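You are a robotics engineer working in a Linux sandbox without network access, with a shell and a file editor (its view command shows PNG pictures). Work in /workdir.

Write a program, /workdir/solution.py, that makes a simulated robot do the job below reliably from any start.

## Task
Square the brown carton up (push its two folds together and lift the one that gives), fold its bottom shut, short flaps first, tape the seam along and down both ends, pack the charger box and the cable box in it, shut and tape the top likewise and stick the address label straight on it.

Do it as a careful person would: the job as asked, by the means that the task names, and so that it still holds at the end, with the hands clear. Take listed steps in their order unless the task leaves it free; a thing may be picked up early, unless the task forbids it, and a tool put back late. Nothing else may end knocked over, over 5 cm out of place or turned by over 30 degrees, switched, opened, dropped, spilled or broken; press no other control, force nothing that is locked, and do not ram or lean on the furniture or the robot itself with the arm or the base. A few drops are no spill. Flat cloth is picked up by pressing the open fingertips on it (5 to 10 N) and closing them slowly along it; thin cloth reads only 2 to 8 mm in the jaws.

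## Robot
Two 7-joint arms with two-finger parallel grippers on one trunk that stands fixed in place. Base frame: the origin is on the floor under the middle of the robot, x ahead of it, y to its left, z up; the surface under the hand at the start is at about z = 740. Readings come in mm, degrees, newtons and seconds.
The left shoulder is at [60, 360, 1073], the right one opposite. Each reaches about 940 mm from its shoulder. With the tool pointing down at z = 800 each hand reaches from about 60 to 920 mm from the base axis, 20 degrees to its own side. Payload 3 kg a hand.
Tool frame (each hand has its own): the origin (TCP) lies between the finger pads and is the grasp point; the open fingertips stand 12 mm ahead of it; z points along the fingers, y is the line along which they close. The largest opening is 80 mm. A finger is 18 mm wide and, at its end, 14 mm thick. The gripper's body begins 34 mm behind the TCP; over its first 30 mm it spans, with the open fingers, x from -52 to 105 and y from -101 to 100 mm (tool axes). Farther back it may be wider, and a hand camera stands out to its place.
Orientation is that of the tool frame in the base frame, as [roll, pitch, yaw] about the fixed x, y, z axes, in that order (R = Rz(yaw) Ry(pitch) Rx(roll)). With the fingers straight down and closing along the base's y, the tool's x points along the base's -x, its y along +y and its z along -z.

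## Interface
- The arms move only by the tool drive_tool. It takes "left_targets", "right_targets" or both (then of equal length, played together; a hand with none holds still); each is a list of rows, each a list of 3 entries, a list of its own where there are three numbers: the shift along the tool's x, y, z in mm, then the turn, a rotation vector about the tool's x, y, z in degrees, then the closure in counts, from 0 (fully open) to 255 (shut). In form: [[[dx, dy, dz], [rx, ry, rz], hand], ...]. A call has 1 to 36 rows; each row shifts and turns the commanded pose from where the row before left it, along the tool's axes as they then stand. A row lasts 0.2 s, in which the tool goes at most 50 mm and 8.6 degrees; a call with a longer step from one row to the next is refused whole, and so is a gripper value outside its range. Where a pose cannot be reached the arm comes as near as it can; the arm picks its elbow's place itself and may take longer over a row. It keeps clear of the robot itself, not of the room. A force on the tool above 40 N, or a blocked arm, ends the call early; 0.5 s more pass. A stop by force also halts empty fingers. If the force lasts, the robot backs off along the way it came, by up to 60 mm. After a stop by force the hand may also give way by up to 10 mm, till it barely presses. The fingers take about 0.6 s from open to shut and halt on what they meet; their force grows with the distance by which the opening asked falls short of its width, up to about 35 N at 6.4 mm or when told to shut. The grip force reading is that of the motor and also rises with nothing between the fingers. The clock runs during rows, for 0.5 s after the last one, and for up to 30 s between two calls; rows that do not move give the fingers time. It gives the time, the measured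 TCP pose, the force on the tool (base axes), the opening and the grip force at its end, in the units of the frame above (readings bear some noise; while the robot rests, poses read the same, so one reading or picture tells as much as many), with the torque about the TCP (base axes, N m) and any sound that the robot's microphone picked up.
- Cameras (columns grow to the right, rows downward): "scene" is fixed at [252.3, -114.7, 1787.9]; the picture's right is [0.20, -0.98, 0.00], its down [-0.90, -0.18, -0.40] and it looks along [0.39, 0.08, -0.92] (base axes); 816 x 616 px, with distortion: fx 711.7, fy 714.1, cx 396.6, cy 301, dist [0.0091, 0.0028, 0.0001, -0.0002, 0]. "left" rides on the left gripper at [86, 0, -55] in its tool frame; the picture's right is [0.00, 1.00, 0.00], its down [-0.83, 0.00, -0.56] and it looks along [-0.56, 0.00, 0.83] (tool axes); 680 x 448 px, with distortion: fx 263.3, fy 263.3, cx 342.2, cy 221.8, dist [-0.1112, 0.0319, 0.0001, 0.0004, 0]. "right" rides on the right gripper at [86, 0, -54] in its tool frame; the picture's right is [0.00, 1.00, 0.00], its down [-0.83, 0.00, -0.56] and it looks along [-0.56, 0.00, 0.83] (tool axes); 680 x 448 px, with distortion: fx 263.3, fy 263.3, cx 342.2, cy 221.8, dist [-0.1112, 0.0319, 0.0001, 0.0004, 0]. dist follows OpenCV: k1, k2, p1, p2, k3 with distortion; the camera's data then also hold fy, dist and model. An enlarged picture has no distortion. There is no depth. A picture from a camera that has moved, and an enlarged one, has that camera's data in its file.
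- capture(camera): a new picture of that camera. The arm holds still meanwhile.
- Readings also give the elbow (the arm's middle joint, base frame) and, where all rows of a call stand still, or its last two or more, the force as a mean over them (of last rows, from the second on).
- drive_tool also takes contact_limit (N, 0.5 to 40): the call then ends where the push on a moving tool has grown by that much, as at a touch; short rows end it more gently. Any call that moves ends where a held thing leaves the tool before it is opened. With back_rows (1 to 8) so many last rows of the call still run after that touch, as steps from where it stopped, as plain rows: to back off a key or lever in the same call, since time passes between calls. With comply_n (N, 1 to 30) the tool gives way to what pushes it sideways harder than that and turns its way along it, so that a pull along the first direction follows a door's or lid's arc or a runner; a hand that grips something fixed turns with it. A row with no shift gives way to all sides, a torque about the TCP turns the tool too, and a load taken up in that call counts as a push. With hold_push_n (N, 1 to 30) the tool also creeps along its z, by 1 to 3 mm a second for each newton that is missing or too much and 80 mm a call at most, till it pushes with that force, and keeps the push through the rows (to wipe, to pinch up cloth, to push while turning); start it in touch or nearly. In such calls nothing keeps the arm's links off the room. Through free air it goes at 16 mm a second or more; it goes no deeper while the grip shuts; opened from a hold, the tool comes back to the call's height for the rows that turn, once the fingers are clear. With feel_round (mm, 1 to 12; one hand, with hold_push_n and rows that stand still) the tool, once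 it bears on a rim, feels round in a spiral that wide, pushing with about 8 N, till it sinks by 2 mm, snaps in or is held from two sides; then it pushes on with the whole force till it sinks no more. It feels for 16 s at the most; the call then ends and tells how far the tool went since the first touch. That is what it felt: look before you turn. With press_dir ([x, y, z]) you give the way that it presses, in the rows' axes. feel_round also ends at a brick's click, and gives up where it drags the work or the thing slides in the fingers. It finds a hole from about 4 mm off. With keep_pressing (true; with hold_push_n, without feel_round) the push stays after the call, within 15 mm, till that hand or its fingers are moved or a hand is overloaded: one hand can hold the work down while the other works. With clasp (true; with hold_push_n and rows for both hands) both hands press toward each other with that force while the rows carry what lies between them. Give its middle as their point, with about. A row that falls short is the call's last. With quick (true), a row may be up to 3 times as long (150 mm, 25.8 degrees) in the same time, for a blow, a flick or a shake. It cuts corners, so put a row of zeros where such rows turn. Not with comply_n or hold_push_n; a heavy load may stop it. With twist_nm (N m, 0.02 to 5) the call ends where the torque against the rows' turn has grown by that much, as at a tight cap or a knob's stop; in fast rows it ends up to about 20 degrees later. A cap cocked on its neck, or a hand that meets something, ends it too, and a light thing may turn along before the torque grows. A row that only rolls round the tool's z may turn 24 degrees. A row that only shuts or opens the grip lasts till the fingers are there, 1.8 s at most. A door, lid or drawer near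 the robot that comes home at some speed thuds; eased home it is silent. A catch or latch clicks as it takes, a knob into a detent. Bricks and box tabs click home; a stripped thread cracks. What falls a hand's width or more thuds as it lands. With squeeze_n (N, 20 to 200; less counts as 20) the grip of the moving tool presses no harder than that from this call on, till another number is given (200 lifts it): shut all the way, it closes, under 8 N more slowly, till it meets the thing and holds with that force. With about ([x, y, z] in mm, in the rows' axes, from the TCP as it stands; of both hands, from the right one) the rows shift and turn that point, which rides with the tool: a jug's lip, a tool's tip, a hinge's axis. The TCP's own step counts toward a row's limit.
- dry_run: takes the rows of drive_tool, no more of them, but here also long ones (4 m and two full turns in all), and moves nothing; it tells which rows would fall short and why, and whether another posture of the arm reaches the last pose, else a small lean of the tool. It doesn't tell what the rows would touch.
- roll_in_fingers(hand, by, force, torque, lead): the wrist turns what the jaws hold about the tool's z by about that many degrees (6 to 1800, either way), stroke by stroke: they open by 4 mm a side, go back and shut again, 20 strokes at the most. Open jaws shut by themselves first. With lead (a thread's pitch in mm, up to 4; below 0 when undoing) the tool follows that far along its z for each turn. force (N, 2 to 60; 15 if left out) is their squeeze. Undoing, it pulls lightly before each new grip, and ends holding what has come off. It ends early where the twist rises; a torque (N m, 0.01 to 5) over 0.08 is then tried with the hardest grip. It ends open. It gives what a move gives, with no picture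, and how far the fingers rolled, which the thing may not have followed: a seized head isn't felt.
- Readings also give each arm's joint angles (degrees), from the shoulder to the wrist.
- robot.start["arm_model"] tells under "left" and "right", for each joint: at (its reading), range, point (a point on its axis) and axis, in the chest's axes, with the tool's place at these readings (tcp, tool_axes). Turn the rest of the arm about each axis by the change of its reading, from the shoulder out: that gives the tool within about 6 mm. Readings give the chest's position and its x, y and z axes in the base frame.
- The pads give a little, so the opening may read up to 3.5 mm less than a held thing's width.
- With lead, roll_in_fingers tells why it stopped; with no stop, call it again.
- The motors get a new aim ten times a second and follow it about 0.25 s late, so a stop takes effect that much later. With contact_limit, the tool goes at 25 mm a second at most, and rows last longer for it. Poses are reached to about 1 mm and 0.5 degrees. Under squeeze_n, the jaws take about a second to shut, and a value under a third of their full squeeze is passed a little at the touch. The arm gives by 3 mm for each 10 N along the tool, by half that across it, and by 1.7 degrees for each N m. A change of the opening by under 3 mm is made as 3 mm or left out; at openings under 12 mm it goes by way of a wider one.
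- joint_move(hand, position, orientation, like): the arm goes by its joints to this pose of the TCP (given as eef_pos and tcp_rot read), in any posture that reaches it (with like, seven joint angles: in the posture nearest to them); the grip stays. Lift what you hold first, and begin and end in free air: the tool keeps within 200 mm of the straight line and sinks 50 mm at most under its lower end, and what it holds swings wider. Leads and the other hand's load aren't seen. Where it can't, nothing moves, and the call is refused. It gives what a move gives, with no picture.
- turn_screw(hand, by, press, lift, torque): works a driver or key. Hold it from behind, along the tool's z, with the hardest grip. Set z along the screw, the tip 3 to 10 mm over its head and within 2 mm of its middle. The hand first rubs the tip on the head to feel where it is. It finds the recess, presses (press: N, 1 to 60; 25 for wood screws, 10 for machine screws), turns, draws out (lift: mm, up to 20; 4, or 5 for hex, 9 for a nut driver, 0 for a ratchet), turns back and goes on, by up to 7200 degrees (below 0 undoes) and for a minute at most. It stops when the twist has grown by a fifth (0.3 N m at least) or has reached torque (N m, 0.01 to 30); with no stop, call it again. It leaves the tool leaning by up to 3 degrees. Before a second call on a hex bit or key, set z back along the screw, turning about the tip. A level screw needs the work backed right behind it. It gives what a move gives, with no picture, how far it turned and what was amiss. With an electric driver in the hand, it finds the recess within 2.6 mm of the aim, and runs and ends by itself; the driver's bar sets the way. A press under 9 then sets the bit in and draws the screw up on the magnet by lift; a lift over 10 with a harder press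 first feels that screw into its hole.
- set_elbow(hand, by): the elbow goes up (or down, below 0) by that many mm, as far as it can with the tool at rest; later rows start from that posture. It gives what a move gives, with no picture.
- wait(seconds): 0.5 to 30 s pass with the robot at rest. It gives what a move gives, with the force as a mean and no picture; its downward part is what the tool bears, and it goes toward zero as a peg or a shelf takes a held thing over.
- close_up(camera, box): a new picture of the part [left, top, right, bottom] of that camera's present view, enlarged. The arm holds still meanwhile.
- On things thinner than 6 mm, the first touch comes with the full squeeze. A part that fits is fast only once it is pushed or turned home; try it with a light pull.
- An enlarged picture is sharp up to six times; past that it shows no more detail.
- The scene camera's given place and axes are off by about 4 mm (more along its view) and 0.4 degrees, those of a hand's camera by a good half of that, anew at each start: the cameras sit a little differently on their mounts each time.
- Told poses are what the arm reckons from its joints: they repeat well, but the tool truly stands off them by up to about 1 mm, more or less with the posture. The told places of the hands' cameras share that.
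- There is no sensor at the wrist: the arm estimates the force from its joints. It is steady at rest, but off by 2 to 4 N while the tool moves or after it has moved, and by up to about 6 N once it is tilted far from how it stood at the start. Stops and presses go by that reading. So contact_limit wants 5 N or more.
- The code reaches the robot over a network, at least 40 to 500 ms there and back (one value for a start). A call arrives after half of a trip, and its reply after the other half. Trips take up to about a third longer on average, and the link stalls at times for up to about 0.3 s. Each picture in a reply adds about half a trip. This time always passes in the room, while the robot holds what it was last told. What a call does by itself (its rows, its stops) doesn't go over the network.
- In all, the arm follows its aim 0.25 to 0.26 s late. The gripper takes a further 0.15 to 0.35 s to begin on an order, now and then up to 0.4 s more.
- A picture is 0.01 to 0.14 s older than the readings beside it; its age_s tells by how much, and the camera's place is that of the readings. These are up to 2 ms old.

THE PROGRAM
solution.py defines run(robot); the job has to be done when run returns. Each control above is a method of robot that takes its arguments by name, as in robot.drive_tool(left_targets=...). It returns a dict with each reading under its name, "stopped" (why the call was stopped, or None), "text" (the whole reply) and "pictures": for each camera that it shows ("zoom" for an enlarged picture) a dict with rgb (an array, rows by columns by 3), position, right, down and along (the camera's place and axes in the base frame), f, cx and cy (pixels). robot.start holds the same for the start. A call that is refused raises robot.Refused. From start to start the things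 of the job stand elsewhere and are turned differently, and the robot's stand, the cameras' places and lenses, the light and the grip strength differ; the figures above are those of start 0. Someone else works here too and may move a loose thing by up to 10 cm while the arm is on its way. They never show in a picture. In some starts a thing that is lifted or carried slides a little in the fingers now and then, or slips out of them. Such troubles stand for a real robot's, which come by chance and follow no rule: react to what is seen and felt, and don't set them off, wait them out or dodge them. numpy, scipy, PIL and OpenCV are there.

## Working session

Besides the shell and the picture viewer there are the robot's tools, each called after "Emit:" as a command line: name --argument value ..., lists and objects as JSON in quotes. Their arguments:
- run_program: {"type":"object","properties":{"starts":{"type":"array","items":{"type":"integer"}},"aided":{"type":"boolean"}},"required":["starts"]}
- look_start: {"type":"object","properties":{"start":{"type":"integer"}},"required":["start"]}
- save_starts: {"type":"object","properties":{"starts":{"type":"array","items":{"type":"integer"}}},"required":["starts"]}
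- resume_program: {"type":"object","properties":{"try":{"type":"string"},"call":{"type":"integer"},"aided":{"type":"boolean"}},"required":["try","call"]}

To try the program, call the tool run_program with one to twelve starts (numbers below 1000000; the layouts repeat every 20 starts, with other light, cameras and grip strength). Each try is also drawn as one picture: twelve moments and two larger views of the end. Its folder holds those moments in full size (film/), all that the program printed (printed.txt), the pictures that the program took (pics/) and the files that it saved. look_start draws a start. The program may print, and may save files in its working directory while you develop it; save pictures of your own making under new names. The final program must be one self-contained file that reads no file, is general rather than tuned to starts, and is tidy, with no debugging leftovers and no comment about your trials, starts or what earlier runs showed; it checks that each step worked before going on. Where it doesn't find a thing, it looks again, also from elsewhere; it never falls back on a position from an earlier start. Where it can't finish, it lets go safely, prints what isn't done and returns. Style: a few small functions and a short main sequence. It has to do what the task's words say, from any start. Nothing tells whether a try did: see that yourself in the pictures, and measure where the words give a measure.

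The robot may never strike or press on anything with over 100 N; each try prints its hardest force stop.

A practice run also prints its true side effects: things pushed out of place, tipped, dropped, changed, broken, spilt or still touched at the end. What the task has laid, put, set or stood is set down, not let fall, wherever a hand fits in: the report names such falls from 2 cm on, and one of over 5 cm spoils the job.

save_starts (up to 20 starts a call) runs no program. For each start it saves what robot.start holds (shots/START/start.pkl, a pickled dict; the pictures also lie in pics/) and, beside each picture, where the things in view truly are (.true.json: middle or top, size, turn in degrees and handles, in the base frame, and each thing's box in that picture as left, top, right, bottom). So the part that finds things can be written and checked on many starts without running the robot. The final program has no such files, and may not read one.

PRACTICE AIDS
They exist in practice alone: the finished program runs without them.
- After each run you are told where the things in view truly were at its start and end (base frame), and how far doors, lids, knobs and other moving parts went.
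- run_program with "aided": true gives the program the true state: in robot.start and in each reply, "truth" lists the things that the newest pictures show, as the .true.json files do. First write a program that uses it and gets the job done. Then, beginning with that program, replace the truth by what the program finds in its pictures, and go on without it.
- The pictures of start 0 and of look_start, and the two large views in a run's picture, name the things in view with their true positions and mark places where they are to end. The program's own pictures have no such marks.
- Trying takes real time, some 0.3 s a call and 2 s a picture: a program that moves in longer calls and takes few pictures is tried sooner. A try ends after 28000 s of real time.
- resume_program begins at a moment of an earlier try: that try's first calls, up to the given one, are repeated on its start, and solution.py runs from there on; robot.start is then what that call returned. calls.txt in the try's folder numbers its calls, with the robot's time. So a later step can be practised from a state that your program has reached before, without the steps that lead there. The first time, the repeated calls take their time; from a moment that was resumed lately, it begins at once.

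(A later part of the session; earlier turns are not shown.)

Emit:
run_program --starts '[447,412,335,452,453,454,455,456,457,458,459,460]' --aided false

```text
start 447: the program ran to its end; ended at 1022 s after 417 calls; force stops 0; side effects: none; picture: runs/076_start447/film.png
truly, at the start (base frame, mm): brown carton middle [620.0, -263.0, 742.0], turned -101.0 degrees; charger box middle [544.0, -63.0, 758.0], turned 44.0 degrees; brown carton inside top [576.0, -255.0, 813.0], turned -101.0 degrees; cable box middle [656.0, 88.0, 753.0], turned 119.0 degrees; address label middle [804.0, 49.0, 815.0], turned -93.0 degrees; brown carton back bottom flap middle [508.0, -383.0, 751.0], turned to 0.0 degrees (shut 90.0, open 0.0); brown carton right bottom flap middle [506.0, -414.0, 744.0], turned to -0.0 degrees (shut 90.0, open 0.0); brown carton front bottom flap middle [535.0, -246.0, 742.0], turned to 0.0 degrees (shut 90.0, open 0.0); brown carton left bottom flap middle [545.0, -218.0, 748.0], turned to 0.0 degrees (shut 90.0, open 0.0); brown carton back wall middle [592.0, -400.0, 751.0], turned to 178.0 degrees (shut 90.0, open 0.0); brown carton right wall middle [587.0, -430.0, 744.0], turned to 2.0 degrees (shut 90.0, open 0.0); brown carton left wall middle [626.0, -234.0, 748.0], turned to 2.0 degrees (shut 90.0, open 0.0); brown carton back top flap middle [677.0, -417.0, 751.0], turned to 0.0 degrees (shut 90.0, open 0.0); brown carton right top flap middle [667.0, -446.0, 744.0], turned to -0.0 degrees (shut 90.0, open 0.0); brown carton front top flap middle [705.0, -280.0, 742.0], turned to 0.0 degrees (shut 90.0, open 0.0); brown carton left top flap middle [707.0, -250.0, 748.0], turned to 0.0 degrees (shut 90.0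, open 0.0)
truly, at the end (base frame, mm): brown carton middle [491.0, -57.0, 792.0], turned -3.0 degrees; address label middle [491.0, -107.0, 845.0], turned -92.0 degrees; brown carton back top flap middle [491.0, -165.0, 843.0], turned to 90.2 degrees (shut 90.0, open 0.0); brown carton back wall middle [489.0, -201.0, 792.0], turned to 92.1 degrees (shut 90.0, open 0.0); brown carton left top flap middle [424.0, -125.0, 839.0], turned to 89.9 degrees (shut 90.0, open 0.0); brown carton right top flap middle [556.0, -134.0, 839.0], turned to 89.9 degrees (shut 90.0, open 0.0); brown carton front top flap middle [489.0, -93.0, 843.0], turned to 90.2 degrees (shut 90.0, open 0.0); brown carton left wall middle [389.0, -125.0, 792.0], turned to 87.9 degrees (shut 90.0, open 0.0); brown carton back bottom flap middle [491.0, -166.0, 742.0], turned to 90.0 degrees (shut 90.0, open 0.0); brown carton right wall middle [592.0, -134.0, 792.0], turned to 87.9 degrees (shut 90.0, open 0.0)
truly, parts that move: brown carton back bottom flap turns from 90 (shut) to 0 (open) degrees: 0 at the start, -58.8 to 90.6 on the way, 90 at the end; brown carton right bottom flap turns from 90 (shut) to 0 (open) degrees: -0 at the start, -0 to 157.6 on the way, 89.7 at the end; brown carton front bottom flap turns from 90 (shut) to 0 (open) degrees: 0 at the start, -59.3 to 90.4 on the way, 90 at the end; brown carton left bottom flap turns from 90 (shut) to 0 (open) degrees: 0 at the start, 0 to 153.5 on the way, 89.7 at the end; brown carton back wall turns from 90 (shut) to 0 (open) degrees: 178 at the start, 45 to 178 on the way, 92.1 at the end; brown carton right wall turns from 90 (shut) to 0 (open) degrees: 2 at the start, 2 to 135 on the way, 87.9 at the end; brown carton left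 wall turns from 90 (shut) to 0 (open) degrees: 2 at the start, 2 to 135 on the way, 87.9 at the end; brown carton back top flap turns from 90 (shut) to 0 (open) degrees: 0 at the start, -55.2 to 90.5 on the way, 90.2 at the end
DONE

start 412: the program ran to its end; ended at 1184 s after 527 calls; force stops 0; side effects: none; picture: runs/076_start412/film.png
truly, at the start (base frame, mm): brown carton middle [549.0, -236.0, 742.0], turned 140.0 degrees; charger box middle [635.0, -15.0, 758.0], turned -5.0 degrees; brown carton inside top [577.0, -202.0, 813.0], turned 140.0 degrees; cable box middle [591.0, 129.0, 753.0], turned 128.0 degrees; address label middle [798.0, 36.0, 815.0], turned -90.0 degrees; brown carton left wall middle [572.0, -255.0, 748.0], turned to 2.0 degrees (shut 90.0, open 0.0); brown carton left top flap middle [519.0, -319.0, 748.0], turned to 0.0 degrees (shut 90.0, open 0.0); label feeder middle [824.0, 36.0, 777.0], turned -90.0 degrees; brown carton front top flap middle [493.0, -302.0, 742.0], turned to 0.0 degrees (shut 90.0, open 0.0); brown carton left bottom flap middle [625.0, -192.0, 748.0], turned to 0.0 degrees (shut 90.0, open 0.0); brown carton front bottom flap middle [604.0, -170.0, 742.0], turned to 0.0 degrees (shut 90.0, open 0.0); brown carton back wall middle [441.0, -146.0, 751.0], turned to 178.0 degrees (shut 90.0, open 0.0); brown carton back top flap middle [386.0, -212.0, 751.0], turned to 0.0 degrees (shut 90.0, open 0.0); brown carton back bottom flap middle [497.0, -80.0, 751.0], turned to 0.0 degrees (shut 90.0, open 0.0); brown carton right top flap middle [365.0, -190.0, 744.0], turned to -0.0 degrees (shut 90.0, open 0.0); red tape gun middle [528.0, -566.0, 769.0], turned 17.0 degrees
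truly, at the end (base frame, mm): brown carton middle [495.0, -56.0, 792.0], turned -2.0 degrees; address label middle [505.0, -108.0, 845.0], turned -92.0 degrees; brown carton back top flap middle [491.0, -164.0, 843.0], turned to 90.3 degrees (shut 90.0, open 0.0); brown carton back wall middle [489.0, -200.0, 792.0], turned to 90.5 degrees (shut 90.0, open 0.0); brown carton left top flap middle [426.0, -125.0, 839.0], turned to 90.8 degrees (shut 90.0, open 0.0); brown carton right top flap middle [558.0, -131.0, 839.0], turned to 89.9 degrees (shut 90.0, open 0.0); brown carton front top flap middle [493.0, -92.0, 843.0], turned to 90.3 degrees (shut 90.0, open 0.0); red tape gun middle [528.0, -562.0, 769.0], turned 18.0 degrees; brown carton left wall middle [390.0, -124.0, 792.0], turned to 89.5 degrees (shut 90.0, open 0.0); brown carton back bottom flap middle [491.0, -164.0, 742.0], turned to 90.0 degrees (shut 90.0, open 0.0); brown carton right wall middle [594.0, -133.0, 792.0], turned to 89.5 degrees (shut 90.0, open 0.0)
truly, parts that move: brown carton left wall turns from 90 (shut) to 0 (open) degrees: 2 at the start, 2 to 135 on the way, 89.5 at the end; brown carton left top flap turns from 90 (shut) to 0 (open) degrees: 0 at the start, -24.3 to 157.5 on the way, 90.8 at the end; brown carton front top flap turns from 90 (shut) to 0 (open) degrees: 0 at the start, -59.4 to 90.4 on the way, 90.3 at the end; brown carton left bottom flap turns from 90 (shut) to 0 (open) degrees: 0 at the start, 0 to 155.4 on the way, 89.7 at the end; brown carton front bottom flap turns from 90 (shut) to 0 (open) degrees: 0 at the start, -63.3 to 90.6 on the way, 90 at the end; brown carton back wall turns from 90 (shut) to 0 (open) degrees: 178 at the start, 45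 to 178 on the way, 90.5 at the end; brown carton back top flap turns from 90 (shut) to 0 (open) degrees: 0 at the start, -52.6 to 90.7 on the way, 90.3 at the end; brown carton back bottom flap turns from 90 (shut) to 0 (open) degrees: 0 at the start, -61.9 to 91.1 on the way, 90 at the end
shut_and_tape: the "gun" thing is no longer where it was
pack_box: stopped in row 4 (left hand): the held thing left the tool; the commanded pose is now the measured one
shut_and_tape: the "gun" thing is no longer where it was
DONE

start 335: the program ran to its end; ended at 1002 s after 418 calls; force stops 0; side effects: none; picture: runs/076_start335/film.png
truly, at the start (base frame, mm): brown carton middle [688.0, -231.0, 742.0], turned -118.0 degrees; charger box middle [636.0, -27.0, 758.0], turned 107.0 degrees; brown carton inside top [648.0, -210.0, 813.0], turned -118.0 degrees; cable box middle [625.0, 155.0, 753.0], turned 114.0 degrees; address label middle [748.0, 156.0, 815.0], turned -74.0 degrees; label feeder middle [773.0, 163.0, 777.0], turned -74.0 degrees; brown carton back bottom flap middle [546.0, -313.0, 751.0], turned to 0.0 degrees (shut 90.0, open 0.0); brown carton right bottom flap middle [535.0, -342.0, 744.0], turned to -0.0 degrees (shut 90.0, open 0.0); brown carton front bottom flap middle [612.0, -190.0, 742.0], turned to 0.0 degrees (shut 90.0, open 0.0); brown carton left bottom flap middle [629.0, -165.0, 748.0], turned to 0.0 degrees (shut 90.0, open 0.0); brown carton back wall middle [622.0, -354.0, 751.0], turned to 178.0 degrees (shut 90.0, open 0.0); brown carton right wall middle [607.0, -381.0, 744.0], turned to 2.0 degrees (shut 90.0, open 0.0); brown carton left wall middle [702.0, -204.0, 748.0], turned to 2.0 degrees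 (shut 90.0, open 0.0); brown carton back top flap middle [698.0, -395.0, 751.0], turned to 0.0 degrees (shut 90.0, open 0.0); brown carton right top flap middle [680.0, -420.0, 744.0], turned to -0.0 degrees (shut 90.0, open 0.0); brown carton front top flap middle [764.0, -272.0, 742.0], turned to 0.0 degrees (shut 90.0, open 0.0)
truly, at the end (base frame, mm): brown carton middle [493.0, -58.0, 792.0], turned -2.0 degrees; address label middle [504.0, -109.0, 845.0], turned -92.0 degrees; brown carton back top flap middle [492.0, -166.0, 843.0], turned to 90.3 degrees (shut 90.0, open 0.0); brown carton back wall middle [491.0, -201.0, 792.0], turned to 91.2 degrees (shut 90.0, open 0.0); brown carton left top flap middle [426.0, -126.0, 839.0], turned to 90.0 degrees (shut 90.0, open 0.0); brown carton right top flap middle [558.0, -132.0, 839.0], turned to 90.0 degrees (shut 90.0, open 0.0); brown carton front top flap middle [492.0, -93.0, 843.0], turned to 90.3 degrees (shut 90.0, open 0.0); brown carton left wall middle [390.0, -126.0, 792.0], turned to 88.8 degrees (shut 90.0, open 0.0); brown carton back bottom flap middle [492.0, -166.0, 742.0], turned to 90.0 degrees (shut 90.0, open 0.0); brown carton right wall middle [594.0, -133.0, 792.0], turned to 88.8 degrees (shut 90.0, open 0.0)
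truly, parts that move: brown carton back bottom flap turns from 90 (shut) to 0 (open) degrees: 0 at the start, -56.9 to 90.7 on the way, 90 at the end; brown carton right bottom flap turns from 90 (shut) to 0 (open) degrees: -0 at the start, -0 to 159.9 on the way, 89.7 at the end; brown carton front bottom flap turns from 90 (shut) to 0 (open) degrees: 0 at the start, -67.7 to 90.1 on the way, 90 at the end; brown carton left bottom flap turns from 90 (shut) to 0 (open) degrees: 0 at the start, 0 to 150.4 on the way, 89.7 at the end; brown carton back wall turns from 90 (shut) to 0 (open) degrees: 178 at the start, 45 to 178 on the way, 91.2 at the end; brown carton right wall turns from 90 (shut) to 0 (open) degrees: 2 at the start, 2 to 135 on the way, 88.8 at the end; brown carton left wall turns from 90 (shut) to 0 (open) degrees: 2 at the start, 2 to 135 on the way, 88.8 at the end; brown carton back top flap turns from 90 (shut) to 0 (open) degrees: 0 at the start, -53.3 to 90.7 on the way, 90.3 at the end
DONE

start 452: the program ran to its end; ended at 1507 s after 739 calls; force stops 0; side effects: none; picture: runs/076_start452/film.png
truly, at the start (base frame, mm): brown carton middle [549.0, -236.0, 742.0], turned 140.0 degrees; charger box middle [635.0, -15.0, 758.0], turned -5.0 degrees; brown carton inside top [577.0, -202.0, 813.0], turned 140.0 degrees; cable box middle [591.0, 129.0, 753.0], turned 128.0 degrees; address label middle [798.0, 36.0, 815.0], turned -90.0 degrees; brown carton left top flap middle [519.0, -319.0, 748.0], turned to 0.0 degrees (shut 90.0, open 0.0); brown carton left wall middle [572.0, -255.0, 748.0], turned to 2.0 degrees (shut 90.0, open 0.0); brown carton front top flap middle [493.0, -302.0, 742.0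], turned to 0.0 degrees (shut 90.0, open 0.0); brown carton left bottom flap middle [625.0, -192.0, 748.0], turned to 0.0 degrees (shut 90.0, open 0.0); brown carton back top flap middle [386.0, -212.0, 751.0], turned to 0.0 degrees (shut 90.0, open 0.0); brown carton back wall middle [441.0, -146.0, 751.0], turned to 178.0 degrees (shut 90.0, open 0.0); brown carton front bottom flap middle [604.0, -170.0, 742.0], turned to 0.0 degrees (shut 90.0, open 0.0); brown carton back bottom flap middle [497.0, -80.0, 751.0], turned to 0.0 degrees (shut 90.0, open 0.0); brown carton right bottom flap middle [471.0, -64.0, 744.0], turned to -0.0 degrees (shut 90.0, open 0.0); red tape gun middle [528.0, -566.0, 769.0], turned 17.0 degrees; label feeder middle [824.0, 36.0, 777.0], turned -90.0 degrees
truly, at the end (base frame, mm): brown carton middle [493.0, -53.0, 792.0], turned -4.0 degrees; address label middle [535.0, -67.0, 843.0], turned 1.0 degrees; brown carton back top flap middle [489.0, -160.0, 845.0], turned to 89.2 degrees (shut 90.0, open 0.0); brown carton back wall middle [487.0, -196.0, 794.0], turned to 91.4 degrees (shut 90.0, open 0.0); brown carton left top flap middle [424.0, -119.0, 840.0], turned to 89.6 degrees (shut 90.0, open 0.0); brown carton right top flap middle [556.0, -129.0, 840.0], turned to 89.6 degrees (shut 90.0, open 0.0); brown carton front top flap middle [491.0, -88.0, 844.0], turned to 89.3 degrees (shut 90.0, open 0.0); red tape gun middle [537.0, -562.0, 769.0], turned 17.0 degrees; brown carton left wall middle [388.0, -118.0, 793.0], turned to 88.6 degrees (shut 90.0, open 0.0); brown carton right wall middle [591.0, -131.0, 793.0], turned to 88.6 degrees (shut 90.0, open 0.0)
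truly, parts that move: brown carton left top flap turns from 90 (shut) to 0 (open) degrees: 0 at the start, -23.9 to 154 on the way, 89.6 at the end; brown carton left wall turns from 90 (shut) to 0 (open) degrees: 2 at the start, 2 to 135 on the way, 88.6 at the end; brown carton front top flap turns from 90 (shut) to 0 (open) degrees: 0 at the start, -57.6 to 90.4 on the way, 89.3 at the end; brown carton left bottom flap turns from 90 (shut) to 0 (open) degrees: 0 at the start, 0 to 154.1 on the way, 89.6 at the end; brown carton back top flap turns from 90 (shut) to 0 (open) degrees: 0 at the start, -56 to 90.5 on the way, 89.2 at the end; brown carton back wall turns from 90 (shut) to 0 (open) degrees: 178 at the start, 45 to 178 on the way, 91.4 at the end; brown carton front bottom flap turns from 90 (shut) to 0 (open) degrees: 0 at the start, -58 to 90.4 on the way, 89.5 at the end; brown carton back bottom flap turns from 90 (shut) to 0 (open) degrees: 0 at the start, -58.2 to 90.5 on the way, 89.5 at the end
stick_label: the label does not lie straight on the carton
stick_label: nothing of the kind "label" is to be seen
stick_label: nothing of the kind "label" is to be seen
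stick_label: nothing of the kind "label" is to be seen
stick_label: nothing of the kind "label" is to be seen
stick_label: nothing of the kind "label" is to be seen
stick_label: nothing of the kind "label" is to be seen
stick_label: nothing of the kind "label" is to be seen
stick_label: nothing of the kind "label" is to be seen
GAVE UP sticking the label on

start 453: the program ran to its end; ended at 990 s after 428 calls; force stops 0; side effects: none; picture: runs/076_start453/film.png
truly, at the start (base frame, mm): brown carton middle [672.0, -173.0, 742.0], turned -129.0 degrees; charger box middle [599.0, 78.0, 758.0], turned -46.0 degrees; brown carton inside top [638.0, -144.0, 813.0], turned -129.0 degrees; cable box middle [597.0, 228.0, 753.0], turned 134.0 degrees; address label middle [786.0, 141.0, 815.0], turned -105.0 degrees; brown carton back wall middle [584.0, -281.0, 751.0], turned to 178.0 degrees (shut 90.0, open 0.0); brown carton back bottom flap middle [517.0, -226.0, 751.0], turned to 0.0 degrees (shut 90.0, open 0.0); brown carton right wall middle [564.0, -304.0, 744.0], turned to 2.0 degrees (shut 90.0, open 0.0); brown carton right bottom flap middle [501.0, -252.0, 744.0], turned to -0.0 degrees (shut 90.0, open 0.0); brown carton back top flap middle [650.0, -336.0, 751.0], turned to 0.0 degrees (shut 90.0, open 0.0); brown carton right top flap middle [628.0, -356.0, 744.0], turned to -0.0 degrees (shut 90.0, open 0.0); brown carton front bottom flap middle [606.0, -118.0, 742.0], turned to 0.0 degrees (shut 90.0, open 0.0); brown carton left wall middle [691.0, -149.0, 748.0], turned to 2.0 degrees (shut 90.0, open 0.0); brown carton left bottom flap middle [628.0, -97.0, 748.0], turned to 0.0 degrees (shut 90.0, open 0.0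); brown carton front top flap middle [739.0, -227.0, 742.0], turned to 0.0 degrees (shut 90.0, open 0.0); brown carton left top flap middle [755.0, -202.0, 748.0], turned to 0.0 degrees (shut 90.0, open 0.0)
truly, at the end (base frame, mm): brown carton middle [491.0, -58.0, 792.0], turned -2.0 degrees; address label middle [502.0, -107.0, 845.0], turned -91.0 degrees; brown carton back top flap middle [491.0, -166.0, 843.0], turned to 90.2 degrees (shut 90.0, open 0.0); brown carton back wall middle [490.0, -202.0, 792.0], turned to 91.5 degrees (shut 90.0, open 0.0); brown carton left top flap middle [424.0, -127.0, 839.0], turned to 90.0 degrees (shut 90.0, open 0.0); brown carton right top flap middle [557.0, -132.0, 839.0], turned to 90.0 degrees (shut 90.0, open 0.0); brown carton front top flap middle [490.0, -94.0, 843.0], turned to 90.3 degrees (shut 90.0, open 0.0); brown carton left wall middle [389.0, -127.0, 792.0], turned to 88.5 degrees (shut 90.0, open 0.0); red tape gun middle [588.0, -533.0, 769.0], turned 11.0 degrees; brown carton back bottom flap middle [491.0, -166.0, 742.0], turned to 90.0 degrees (shut 90.0, open 0.0); brown carton right wall middle [592.0, -133.0, 792.0], turned to 88.5 degrees (shut 90.0, open 0.0)
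truly, parts that move: brown carton back wall turns from 90 (shut) to 0 (open) degrees: 178 at the start, 45 to 178 on the way, 91.5 at the end; brown carton back bottom flap turns from 90 (shut) to 0 (open) degrees: 0 at the start, -57.7 to 90.7 on the way, 90 at the end; brown carton right wall turns from 90 (shut) to 0 (open) degrees: 2 at the start, 2 to 135 on the way, 88.5 at the end; brown carton right bottom flap turns from 90 (shut) to 0 (open) degrees: -0 at the start, -0 to 155.2 on the way, 89.7 at the end; brown carton back top flap turns from 90 (shut) to 0 (open) degrees: 0 at the start, -53.2 to 90.5 on the way, 90.2 at the end; brown carton right top flap turns from 90 (shut) to 0 (open) degrees: -0 at the start, -24.1 to 149.7 on the way, 90 at the end; brown carton front bottom flap turns from 90 (shut) to 0 (open) degrees: 0 at the start, -61.8 to 90.5 on the way, 90 at the end; brown carton left wall turns from 90 (shut) to 0 (open) degrees: 2 at the start, 2 to 135 on the way, 88.5 at the end
DONE

start 454: the program ran to its end; ended at 1104 s after 477 calls; force stops 0; side effects: none; picture: runs/076_start454/film.png
truly, at the start (base frame, mm): brown carton middle [644.0, -128.0, 742.0], turned -120.0 degrees; charger box middle [671.0, 66.0, 758.0], turned -154.0 degrees; brown carton inside top [605.0, -106.0, 813.0], turned -120.0 degrees; cable box middle [504.0, 129.0, 753.0], turned 124.0 degrees; address label middle [808.0, 165.0, 815.0], turned -121.0 degrees; brown carton back bottom flap middle [499.0, -206.0, 751.0], turned to 0.0 degrees (shut 90.0, open 0.0); brown carton right bottom flap middle [487.0, -234.0, 744.0], turned to -0.0 degrees (shut 90.0, open 0.0); brown carton back wall middle [573.0,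 -249.0, 751.0], turned to 178.0 degrees (shut 90.0, open 0.0); brown carton right wall middle [558.0, -276.0, 744.0], turned to 2.0 degrees (shut 90.0, open 0.0); brown carton right top flap middle [630.0, -317.0, 744.0], turned to -0.0 degrees (shut 90.0, open 0.0); brown carton back top flap middle [648.0, -293.0, 751.0], turned to 0.0 degrees (shut 90.0, open 0.0); brown carton front bottom flap middle [569.0, -85.0, 742.0], turned to 0.0 degrees (shut 90.0, open 0.0); brown carton left bottom flap middle [588.0, -61.0, 748.0], turned to 0.0 degrees (shut 90.0, open 0.0); brown carton left wall middle [659.0, -102.0, 748.0], turned to 2.0 degrees (shut 90.0, open 0.0); brown carton front top flap middle [718.0, -172.0, 742.0], turned to 0.0 degrees (shut 90.0, open 0.0); label feeder middle [830.0, 151.0, 777.0], turned -121.0 degrees
truly, at the end (base frame, mm): brown carton middle [492.0, -58.0, 792.0], turned -2.0 degrees; address label middle [499.0, -109.0, 845.0], turned -92.0 degrees; brown carton back top flap middle [490.0, -166.0, 843.0], turned to 90.2 degrees (shut 90.0, open 0.0); brown carton back wall middle [489.0, -202.0, 792.0], turned to 91.5 degrees (shut 90.0, open 0.0); brown carton left top flap middle [424.0, -127.0, 839.0], turned to 90.0 degrees (shut 90.0, open 0.0); brown carton right top flap middle [556.0, -134.0, 839.0], turned to 90.0 degrees (shut 90.0, open 0.0); brown carton front top flap middle [490.0, -94.0, 843.0], turned to 90.3 degrees (shut 90.0, open 0.0); brown carton left wall middle [388.0, -126.0, 792.0], turned to 88.5 degrees (shut 90.0, open 0.0); brown carton back bottom flap middle [490.0, -166.0, 742.0], turned to 90.0 degrees (shut 90.0, open 0.0); brown carton right wall middle [592.0, -135.0, 792.0], turned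 to 88.5 degrees (shut 90.0, open 0.0)
truly, parts that move: brown carton back bottom flap turns from 90 (shut) to 0 (open) degrees: 0 at the start, -55.3 to 90.8 on the way, 90 at the end; brown carton right bottom flap turns from 90 (shut) to 0 (open) degrees: -0 at the start, -0 to 158.6 on the way, 89.7 at the end; brown carton back wall turns from 90 (shut) to 0 (open) degrees: 178 at the start, 45 to 178 on the way, 91.5 at the end; brown carton right wall turns from 90 (shut) to 0 (open) degrees: 2 at the start, 2 to 135 on the way, 88.5 at the end; brown carton right top flap turns from 90 (shut) to 0 (open) degrees: -0 at the start, -24.7 to 149.6 on the way, 90 at the end; brown carton back top flap turns from 90 (shut) to 0 (open) degrees: 0 at the start, -52.4 to 90.6 on the way, 90.2 at the end; brown carton front bottom flap turns from 90 (shut) to 0 (open) degrees: 0 at the start, -64.8 to 90.6 on the way, 90 at the end; brown carton left bottom flap turns from 90 (shut) to 0 (open) degrees: 0 at the start, 0 to 151.7 on the way, 89.7 at the end
pack_box: the "cable" thing is no longer where it was
DONE

start 455: the program ran to its end; ended at 1080 s after 485 calls; force stops 1, the hardest at 40 N; side effects: none; picture: runs/076_start455/film.png
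truly, at the start (base frame, mm): brown carton middle [688.0, -231.0, 742.0], turned -118.0 degrees; charger box middle [636.0, -27.0, 758.0], turned 107.0 degrees; brown carton inside top [649.0, -210.0, 813.0], turned -118.0 degrees; cable box middle [625.0, 156.0, 753.0], turned 114.0 degrees; address label middle [748.0, 156.0, 815.0], turned -74.0 degrees; brown carton back bottom flap middle [546.0, -313.0, 751.0], turned to 0.0 degrees (shut 90.0, open 0.0); brown carton right bottom flap middle [535.0, -342.0, 744.0], turned to -0.0 degrees (shut 90.0, open 0.0); brown carton back wall middle [622.0, -354.0, 751.0], turned to 178.0 degrees (shut 90.0, open 0.0); brown carton back top flap middle [698.0, -395.0, 751.0], turned to 0.0 degrees (shut 90.0, open 0.0); brown carton front bottom flap middle [612.0, -190.0, 742.0], turned to 0.0 degrees (shut 90.0, open 0.0); label feeder middle [773.0, 163.0, 777.0], turned -74.0 degrees; brown carton left bottom flap middle [629.0, -165.0, 748.0], turned to 0.0 degrees (shut 90.0, open 0.0); brown carton left wall middle [702.0, -204.0, 748.0], turned to 2.0 degrees (shut 90.0, open 0.0); red tape gun middle [673.0, -565.0, 769.0], turned -12.0 degrees; brown carton front top flap middle [764.0, -272.0, 742.0], turned to 0.0 degrees (shut 90.0, open 0.0); brown carton left top flap middle [775.0, -243.0, 748.0], turned to 0.0 degrees (shut 90.0, open 0.0)
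truly, at the end (base frame, mm): brown carton middle [501.0, -57.0, 792.0], turned -2.0 degrees; address label middle [517.0, -108.0, 845.0], turned -92.0 degrees; brown carton back top flap middle [503.0, -165.0, 843.0], turned to 90.2 degrees (shut 90.0, open 0.0); brown carton left top flap middle [435.0, -125.0, 839.0], turned to 89.9 degrees (shut 90.0, open 0.0); brown carton back wall middle [502.0, -201.0, 792.0], turned to 92.7 degrees (shut 90.0, open 0.0); brown carton right top flap middle [567.0, -133.0, 839.0], turned to 89.9 degrees (shut 90.0, open 0.0); brown carton front top flap middle [499.0, -93.0, 843.0], turned to 90.3 degrees (shut 90.0, open 0.0); brown carton left wall middle [399.0, -126.0, 792.0], turned to 87.3 degrees (shut 90.0, open 0.0); brown carton right wall middle [603.0, -132.0, 792.0], turned to 87.3 degrees (shut 90.0, open 0.0)
truly, parts that move: brown carton back bottom flap turns from 90 (shut) to 0 (open) degrees: 0 at the start, -57.4 to 90.4 on the way, 90 at the end; brown carton right bottom flap turns from 90 (shut) to 0 (open) degrees: -0 at the start, -0 to 156.7 on the way, 89.9 at the end; brown carton back wall turns from 90 (shut) to 0 (open) degrees: 178 at the start, 45 to 178 on the way, 92.7 at the end; brown carton back top flap turns from 90 (shut) to 0 (open) degrees: 0 at the start, -52.1 to 90.4 on the way, 90.2 at the end; brown carton front bottom flap turns from 90 (shut) to 0 (open) degrees: 0 at the start, -60.5 to 90.4 on the way, 90 at the end; brown carton left bottom flap turns from 90 (shut) to 0 (open) degrees: 0 at the start, 0 to 149.9 on the way, 89.7 at the end; brown carton left wall turns from 90 (shut) to 0 (open) degrees: 2 at the start, 2 to 135 on the way, 87.3 at the end; brown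 carton front top flap turns from 90 (shut) to 0 (open) degrees: 0 at the start, -61.9 to 90.4 on the way, 90.3 at the end
shut_and_tape: the tape gun has slipped in the jaws
stick_label: stopped in row 8 (left hand): the held thing left the tool; the commanded pose is now the measured one
DONE

start 456: the program ran to its end; ended at 1018 s after 415 calls; force stops 0; side effects: none; picture: runs/076_start456/film.png
truly, at the start (base frame, mm): brown carton middle [562.0, -201.0, 742.0], turned -116.0 degrees; charger box middle [678.0, -17.0, 758.0], turned -112.0 degrees; brown carton inside top [522.0, -182.0, 813.0], turned -116.0 degrees; cable box middle [555.0, 198.0, 753.0], turned -86.0 degrees; address label middle [759.0, 140.0, 815.0], turned -109.0 degrees; label feeder middle [783.0, 131.0, 777.0], turned -109.0 degrees; brown carton left top flap middle [649.0, -211.0, 748.0], turned to 0.0 degrees (shut 90.0, open 0.0); brown carton left wall middle [575.0, -174.0, 748.0], turned to 2.0 degrees (shut 90.0, open 0.0); brown carton front top flap middle [640.0, -239.0, 742.0], turned to 0.0 degrees (shut 90.0, open 0.0); brown carton back top flap middle [578.0, -365.0, 751.0], turned to 0.0 degrees (shut 90.0, open 0.0); brown carton back wall middle [500.0, -327.0, 751.0], turned to 178.0 degrees (shut 90.0, open 0.0); brown carton left bottom flap middle [501.0, -138.0, 748.0], turned to 0.0 degrees (shut 90.0, open 0.0); brown carton right top flap middle [561.0, -390.0, 744.0], turned to -0.0 degrees (shut 90.0, open 0.0); brown carton front bottom flap middle [485.0, -163.0, 742.0], turned to 0.0 degrees (shut 90.0, open 0.0); brown carton right wall middle [487.0, -354.0, 744.0], turned to 2.0 degrees (shut 90.0, open 0.0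); brown carton back bottom flap middle [423.0, -289.0, 751.0], turned to 0.0 degrees (shut 90.0, open 0.0)
truly, at the end (base frame, mm): brown carton middle [499.0, -56.0, 792.0], turned -6.0 degrees; address label middle [502.0, -107.0, 845.0], turned -96.0 degrees; brown carton back top flap middle [491.0, -164.0, 843.0], turned to 90.2 degrees (shut 90.0, open 0.0); brown carton back wall middle [487.0, -199.0, 792.0], turned to 91.5 degrees (shut 90.0, open 0.0); brown carton left top flap middle [427.0, -120.0, 839.0], turned to 90.5 degrees (shut 90.0, open 0.0); brown carton right top flap middle [559.0, -136.0, 839.0], turned to 90.0 degrees (shut 90.0, open 0.0); brown carton front top flap middle [495.0, -92.0, 843.0], turned to 90.3 degrees (shut 90.0, open 0.0); brown carton left wall middle [391.0, -117.0, 792.0], turned to 88.5 degrees (shut 90.0, open 0.0); brown carton right wall middle [594.0, -139.0, 792.0], turned to 88.5 degrees (shut 90.0, open 0.0); red tape gun middle [636.0, -529.0, 769.0], turned -6.0 degrees
truly, parts that move: brown carton left top flap turns from 90 (shut) to 0 (open) degrees: 0 at the start, -24.4 to 156.3 on the way, 90.5 at the end; brown carton left wall turns from 90 (shut) to 0 (open) degrees: 2 at the start, 2 to 135 on the way, 88.5 at the end; brown carton front top flap turns from 90 (shut) to 0 (open) degrees: 0 at the start, -60.5 to 90.5 on the way, 90.3 at the end; brown carton back top flap turns from 90 (shut) to 0 (open) degrees: 0 at the start, -51.7 to 90.6 on the way, 90.2 at the end; brown carton back wall turns from 90 (shut) to 0 (open) degrees: 178 at the start, 45 to 178 on the way, 91.5 at the end; brown carton left bottom flap turns from 90 (shut) to 0 (open) degrees: 0 at the start, 0 to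 155.8 on the way, 89.7 at the end; brown carton right top flap turns from 90 (shut) to 0 (open) degrees: -0 at the start, -24.5 to 148.8 on the way, 90 at the end; brown carton front bottom flap turns from 90 (shut) to 0 (open) degrees: 0 at the start, -60.9 to 90.5 on the way, 90 at the end
DONE

start 457: the program ran to its end; ended at 1005 s after 464 calls; force stops 0; side effects: none; picture: runs/076_start457/film.png
truly, at the start (base frame, mm): charger box middle [745.0, 94.0, 758.0], turned -85.0 degrees; brown carton inside top [735.0, -93.0, 813.0], turned 153.0 degrees; cable box middle [757.0, 239.0, 753.0], turned 6.0 degrees; address label middle [860.0, 173.0, 815.0], turned -113.0 degrees; brown carton right bottom flap middle [601.0, 19.0, 744.0], turned to -0.0 degrees (shut 90.0, open 0.0); brown carton back top flap middle [550.0, -144.0, 751.0], turned to 0.0 degrees (shut 90.0, open 0.0); brown carton back bottom flap middle [630.0, 9.0, 751.0], turned to 0.0 degrees (shut 90.0, open 0.0); brown carton right top flap middle [525.0, -127.0, 744.0], turned to -0.0 degrees (shut 90.0, open 0.0); brown carton right wall middle [563.0, -54.0, 744.0], turned to 2.0 degrees (shut 90.0, open 0.0); brown carton back wall middle [590.0, -68.0, 751.0], turned to 178.0 degrees (shut 90.0, open 0.0); brown carton front top flap middle [674.0, -209.0, 742.0], turned to 0.0 degrees (shut 90.0, open 0.0); brown carton left top flap middle [703.0, -219.0, 748.0], turned to 0.0 degrees (shut 90.0, open 0.0); brown carton left wall middle [741.0, -146.0, 748.0], turned to 2.0 degrees (shut 90.0, open 0.0); red tape gun middle [692.0, -442.0, 769.0], turned 16.0 degrees; brown carton front bottom flap middle [754.0, -56.0, 742.0], turned to 0.0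 degrees (shut 90.0, open 0.0); label feeder middle [884.0, 163.0, 777.0], turned -113.0 degrees
truly, at the end (base frame, mm): brown carton middle [491.0, -57.0, 792.0], turned -2.0 degrees; address label middle [504.0, -106.0, 845.0], turned -92.0 degrees; brown carton back top flap middle [491.0, -165.0, 843.0], turned to 90.2 degrees (shut 90.0, open 0.0); brown carton back wall middle [490.0, -201.0, 792.0], turned to 91.4 degrees (shut 90.0, open 0.0); brown carton left top flap middle [425.0, -126.0, 839.0], turned to 89.9 degrees (shut 90.0, open 0.0); brown carton right top flap middle [557.0, -132.0, 839.0], turned to 89.9 degrees (shut 90.0, open 0.0); brown carton front top flap middle [490.0, -93.0, 843.0], turned to 90.3 degrees (shut 90.0, open 0.0); brown carton left wall middle [389.0, -126.0, 792.0], turned to 88.6 degrees (shut 90.0, open 0.0); brown carton right wall middle [593.0, -132.0, 792.0], turned to 88.6 degrees (shut 90.0, open 0.0)
truly, parts that move: brown carton right bottom flap turns from 90 (shut) to 0 (open) degrees: -0 at the start, -0 to 155 on the way, 90.4 at the end; brown carton back top flap turns from 90 (shut) to 0 (open) degrees: 0 at the start, -56.1 to 90.5 on the way, 90.2 at the end; brown carton back bottom flap turns from 90 (shut) to 0 (open) degrees: 0 at the start, -62.7 to 91 on the way, 90 at the end; brown carton right top flap turns from 90 (shut) to 0 (open) degrees: -0 at the start, -25.4 to 152.8 on the way, 89.9 at the end; brown carton right wall turns from 90 (shut) to 0 (open) degrees: 2 at the start, 2 to 135 on the way, 88.6 at the end; brown carton back wall turns from 90 (shut) to 0 (open) degrees: 178 at the start, 45 to 178 on the way, 91.4 at the end; brown carton front top flap turns from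 90 (shut) to 0 (open) degrees: 0 at the start, -59.2 to 90.4 on the way, 90.3 at the end; brown carton left top flap turns from 90 (shut) to 0 (open) degrees: 0 at the start, -24.8 to 154.2 on the way, 89.9 at the end
park_box: stopped in row 4 (left hand): the held thing left the tool; the commanded pose is now the measured one
park_box: the fingers do not get round the charger box
DONE

start 458: the program ran to its end; ended at 1092 s after 447 calls; force stops 0; side effects: none; picture: runs/076_start458/film.png
truly, at the start (base frame, mm): brown carton middle [603.0, -2.0, 742.0], turned -166.0 degrees; charger box middle [480.0, 192.0, 758.0], turned -118.0 degrees; brown carton inside top [592.0, 42.0, 813.0], turned -166.0 degrees; cable box middle [508.0, 335.0, 753.0], turned -173.0 degrees; address label middle [836.0, 187.0, 815.0], turned -73.0 degrees; brown carton left top flap middle [652.0, -74.0, 748.0], turned to 0.0 degrees (shut 90.0, open 0.0); brown carton front top flap middle [624.0, -85.0, 742.0], turned to 0.0 degrees (shut 90.0, open 0.0); brown carton left wall middle [632.0, 6.0, 748.0], turned to 2.0 degrees (shut 90.0, open 0.0); brown carton back top flap middle [488.0, -119.0, 751.0], turned to 0.0 degrees (shut 90.0, open 0.0); leaflet middle [921.0, -117.0, 873.0], turned -88.0 degrees; brown carton right top flap middle [458.0, -123.0, 744.0], turned to -0.0 degrees (shut 90.0, open 0.0); brown carton back wall middle [467.0, -36.0, 751.0], turned to 178.0 degrees (shut 90.0, open 0.0); brown carton left bottom flap middle [612.0, 86.0, 748.0], turned to 0.0 degrees (shut 90.0, open 0.0); brown carton right wall middle [438.0, -43.0, 744.0], turned to 2.0 degrees (shut 90.0, open 0.0); brown carton front bottom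 flap middle [582.0, 82.0, 742.0], turned to 0.0 degrees (shut 90.0, open 0.0); red tape gun middle [716.0, -436.0, 769.0], turned -3.0 degrees
truly, at the end (base frame, mm): brown carton middle [490.0, -57.0, 792.0], turned -2.0 degrees; address label middle [490.0, -109.0, 845.0], turned -91.0 degrees; brown carton back top flap middle [489.0, -165.0, 843.0], turned to 90.3 degrees (shut 90.0, open 0.0); brown carton back wall middle [487.0, -201.0, 792.0], turned to 90.8 degrees (shut 90.0, open 0.0); brown carton left top flap middle [423.0, -127.0, 838.0], turned to 91.7 degrees (shut 90.0, open 0.0); brown carton right top flap middle [555.0, -132.0, 839.0], turned to 91.1 degrees (shut 90.0, open 0.0); brown carton front top flap middle [489.0, -93.0, 843.0], turned to 90.4 degrees (shut 90.0, open 0.0); brown carton left wall middle [387.0, -126.0, 792.0], turned to 89.2 degrees (shut 90.0, open 0.0); brown carton back bottom flap middle [489.0, -165.0, 742.0], turned to 90.0 degrees (shut 90.0, open 0.0); brown carton right wall middle [591.0, -132.0, 792.0], turned to 89.2 degrees (shut 90.0, open 0.0)
truly, parts that move: brown carton left top flap turns from 90 (shut) to 0 (open) degrees: 0 at the start, -24.4 to 156.4 on the way, 91.7 at the end; brown carton front top flap turns from 90 (shut) to 0 (open) degrees: 0 at the start, -55.2 to 90.7 on the way, 90.4 at the end; brown carton left wall turns from 90 (shut) to 0 (open) degrees: 2 at the start, 2 to 135 on the way, 89.2 at the end; brown carton back top flap turns from 90 (shut) to 0 (open) degrees: 0 at the start, -56.2 to 90.9 on the way, 90.3 at the end; brown carton right top flap turns from 90 (shut) to 0 (open) degrees: -0 at the start, -24.2 to 147 on the way, 91.1 at the end; brown carton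 back wall turns from 90 (shut) to 0 (open) degrees: 178 at the start, 45 to 178 on the way, 90.8 at the end; brown carton left bottom flap turns from 90 (shut) to 0 (open) degrees: 0 at the start, 0 to 153.8 on the way, 89.7 at the end; brown carton right wall turns from 90 (shut) to 0 (open) degrees: 2 at the start, 2 to 135 on the way, 89.2 at the end
DONE

start 459: the program ran to its end; ended at 1043 s after 437 calls; force stops 0; side effects: none; picture: runs/076_start459/film.png
truly, at the start (base frame, mm): charger box middle [685.0, 84.0, 758.0], turned 145.0 degrees; brown carton inside top [643.0, -104.0, 813.0], turned -153.0 degrees; cable box middle [565.0, 226.0, 753.0], turned 127.0 degrees; address label middle [840.0, 136.0, 815.0], turned -78.0 degrees; brown carton back top flap middle [578.0, -284.0, 751.0], turned to 0.0 degrees (shut 90.0, open 0.0); brown carton back wall middle [539.0, -207.0, 751.0], turned to 178.0 degrees (shut 90.0, open 0.0); brown carton front top flap middle [703.0, -220.0, 742.0], turned to 0.0 degrees (shut 90.0, open 0.0); brown carton left top flap middle [728.0, -203.0, 748.0], turned to 0.0 degrees (shut 90.0, open 0.0); brown carton right top flap middle [549.0, -294.0, 744.0], turned to -0.0 degrees (shut 90.0, open 0.0); brown carton left wall middle [690.0, -130.0, 748.0], turned to 2.0 degrees (shut 90.0, open 0.0); brown carton right wall middle [512.0, -221.0, 744.0], turned to 2.0 degrees (shut 90.0, open 0.0); brown carton back bottom flap middle [500.0, -130.0, 751.0], turned to 0.0 degrees (shut 90.0, open 0.0); brown carton front bottom flap middle [624.0, -67.0, 742.0], turned to 0.0 degrees (shut 90.0, open 0.0); brown carton left bottom flap middle [653.0, -56.0, 748.0], turned to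 0.0 degrees (shut 90.0, open 0.0); brown carton right bottom flap middle [475.0, -147.0, 744.0], turned to -0.0 degrees (shut 90.0, open 0.0); leaflet middle [973.0, -182.0, 873.0], turned -88.0 degrees
truly, at the end (base frame, mm): brown carton middle [494.0, -55.0, 792.0], turned -2.0 degrees; address label middle [495.0, -105.0, 845.0], turned -92.0 degrees; brown carton back top flap middle [490.0, -163.0, 843.0], turned to 90.4 degrees (shut 90.0, open 0.0); brown carton back wall middle [489.0, -199.0, 792.0], turned to 90.7 degrees (shut 90.0, open 0.0); brown carton left top flap middle [425.0, -124.0, 838.0], turned to 92.2 degrees (shut 90.0, open 0.0); brown carton right top flap middle [557.0, -130.0, 838.0], turned to 91.2 degrees (shut 90.0, open 0.0); brown carton front top flap middle [492.0, -91.0, 843.0], turned to 90.4 degrees (shut 90.0, open 0.0); brown carton left wall middle [389.0, -123.0, 792.0], turned to 89.3 degrees (shut 90.0, open 0.0); brown carton right wall middle [593.0, -131.0, 792.0], turned to 89.3 degrees (shut 90.0, open 0.0)
truly, parts that move: brown carton back top flap turns from 90 (shut) to 0 (open) degrees: 0 at the start, -50.5 to 90.8 on the way, 90.4 at the end; brown carton back wall turns from 90 (shut) to 0 (open) degrees: 178 at the start, 45 to 178 on the way, 90.7 at the end; brown carton front top flap turns from 90 (shut) to 0 (open) degrees: 0 at the start, -60.8 to 90.7 on the way, 90.4 at the end; brown carton left top flap turns from 90 (shut) to 0 (open) degrees: 0 at the start, -25.7 to 159 on the way, 92.2 at the end; brown carton right top flap turns from 90 (shut) to 0 (open) degrees: -0 at the start, -24.6 to 147 on the way, 91.2 at the end; brown carton left wall turns from 90 (shut) to 0 (open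) degrees: 2 at the start, 2 to 135 on the way, 89.3 at the end; brown carton right wall turns from 90 (shut) to 0 (open) degrees: 2 at the start, 2 to 135 on the way, 89.3 at the end; brown carton back bottom flap turns from 90 (shut) to 0 (open) degrees: 0 at the start, -54.9 to 90.8 on the way, 90 at the end
park_box: the "cable" thing is no longer where it was
DONE

start 460: the program ran to its end; ended at 1001 s after 420 calls; force stops 0; side effects: none; picture: runs/076_start460/film.png
truly, at the start (base frame, mm): charger box middle [569.0, 279.0, 758.0], turned 1.0 degrees; brown carton inside top [663.0, 0.0, 813.0], turned -174.0 degrees; cable box middle [619.0, 157.0, 753.0], turned -54.0 degrees; address label middle [745.0, 169.0, 815.0], turned -89.0 degrees; brown carton front top flap middle [676.0, -130.0, 742.0], turned to 0.0 degrees (shut 90.0, open 0.0); brown carton left top flap middle [706.0, -123.0, 748.0], turned to 0.0 degrees (shut 90.0, open 0.0); brown carton back top flap middle [537.0, -145.0, 751.0], turned to 0.0 degrees (shut 90.0, open 0.0); brown carton right top flap middle [507.0, -144.0, 744.0], turned to -0.0 degrees (shut 90.0, open 0.0); red tape gun middle [570.0, -416.0, 769.0], turned 28.0 degrees; brown carton left wall middle [698.0, -41.0, 748.0], turned to 2.0 degrees (shut 90.0, open 0.0); brown carton back wall middle [528.0, -59.0, 751.0], turned to 178.0 degrees (shut 90.0, open 0.0); brown carton right wall middle [498.0, -62.0, 744.0], turned to 2.0 degrees (shut 90.0, open 0.0); leaflet middle [925.0, -284.0, 873.0], turned -84.0 degrees; brown carton left bottom flap middle [689.0, 41.0, 748.0], turned to 0.0 degrees (shut 90.0, open 0.0); brown carton front bottom flap middle [659.0, 41.0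, 742.0], turned to 0.0 degrees (shut 90.0, open 0.0); brown carton back bottom flap middle [520.0, 27.0, 751.0], turned to 0.0 degrees (shut 90.0, open 0.0)
truly, at the end (base frame, mm): brown carton middle [491.0, -59.0, 792.0], turned -2.0 degrees; address label middle [501.0, -106.0, 845.0], turned -92.0 degrees; brown carton back top flap middle [493.0, -167.0, 843.0], turned to 90.2 degrees (shut 90.0, open 0.0); brown carton back wall middle [492.0, -203.0, 792.0], turned to 92.8 degrees (shut 90.0, open 0.0); brown carton left top flap middle [426.0, -127.0, 839.0], turned to 90.0 degrees (shut 90.0, open 0.0); red tape gun middle [580.0, -408.0, 769.0], turned 29.0 degrees; brown carton right top flap middle [558.0, -136.0, 839.0], turned to 90.0 degrees (shut 90.0, open 0.0); brown carton front top flap middle [490.0, -95.0, 843.0], turned to 90.3 degrees (shut 90.0, open 0.0); brown carton left wall middle [390.0, -127.0, 792.0], turned to 87.2 degrees (shut 90.0, open 0.0); brown carton back bottom flap middle [493.0, -167.0, 742.0], turned to 90.0 degrees (shut 90.0, open 0.0); brown carton right wall middle [593.0, -136.0, 792.0], turned to 87.2 degrees (shut 90.0, open 0.0)
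truly, parts that move: brown carton front top flap turns from 90 (shut) to 0 (open) degrees: 0 at the start, -58.4 to 90.4 on the way, 90.3 at the end; brown carton left top flap turns from 90 (shut) to 0 (open) degrees: 0 at the start, -23.7 to 151.4 on the way, 90 at the end; brown carton back top flap turns from 90 (shut) to 0 (open) degrees: 0 at the start, -53.6 to 90.4 on the way, 90.2 at the end; brown carton right top flap turns from 90 (shut) to 0 (open) degrees: -0 at the start, -24.3 to 152.2 on the way, 90 at the end; brown carton left wall turns from 90 (shut) to 0 (open) degrees: 2 at the start, 2 to 135 on the way, 87.2 at the end; brown carton back wall turns from 90 (shut) to 0 (open) degrees: 178 at the start, 45 to 178 on the way, 92.8 at the end; brown carton right wall turns from 90 (shut) to 0 (open) degrees: 2 at the start, 2 to 135 on the way, 87.2 at the end; brown carton left bottom flap turns from 90 (shut) to 0 (open) degrees: 0 at the start, 0 to 151.1 on the way, 89.7 at the end
DONE
```

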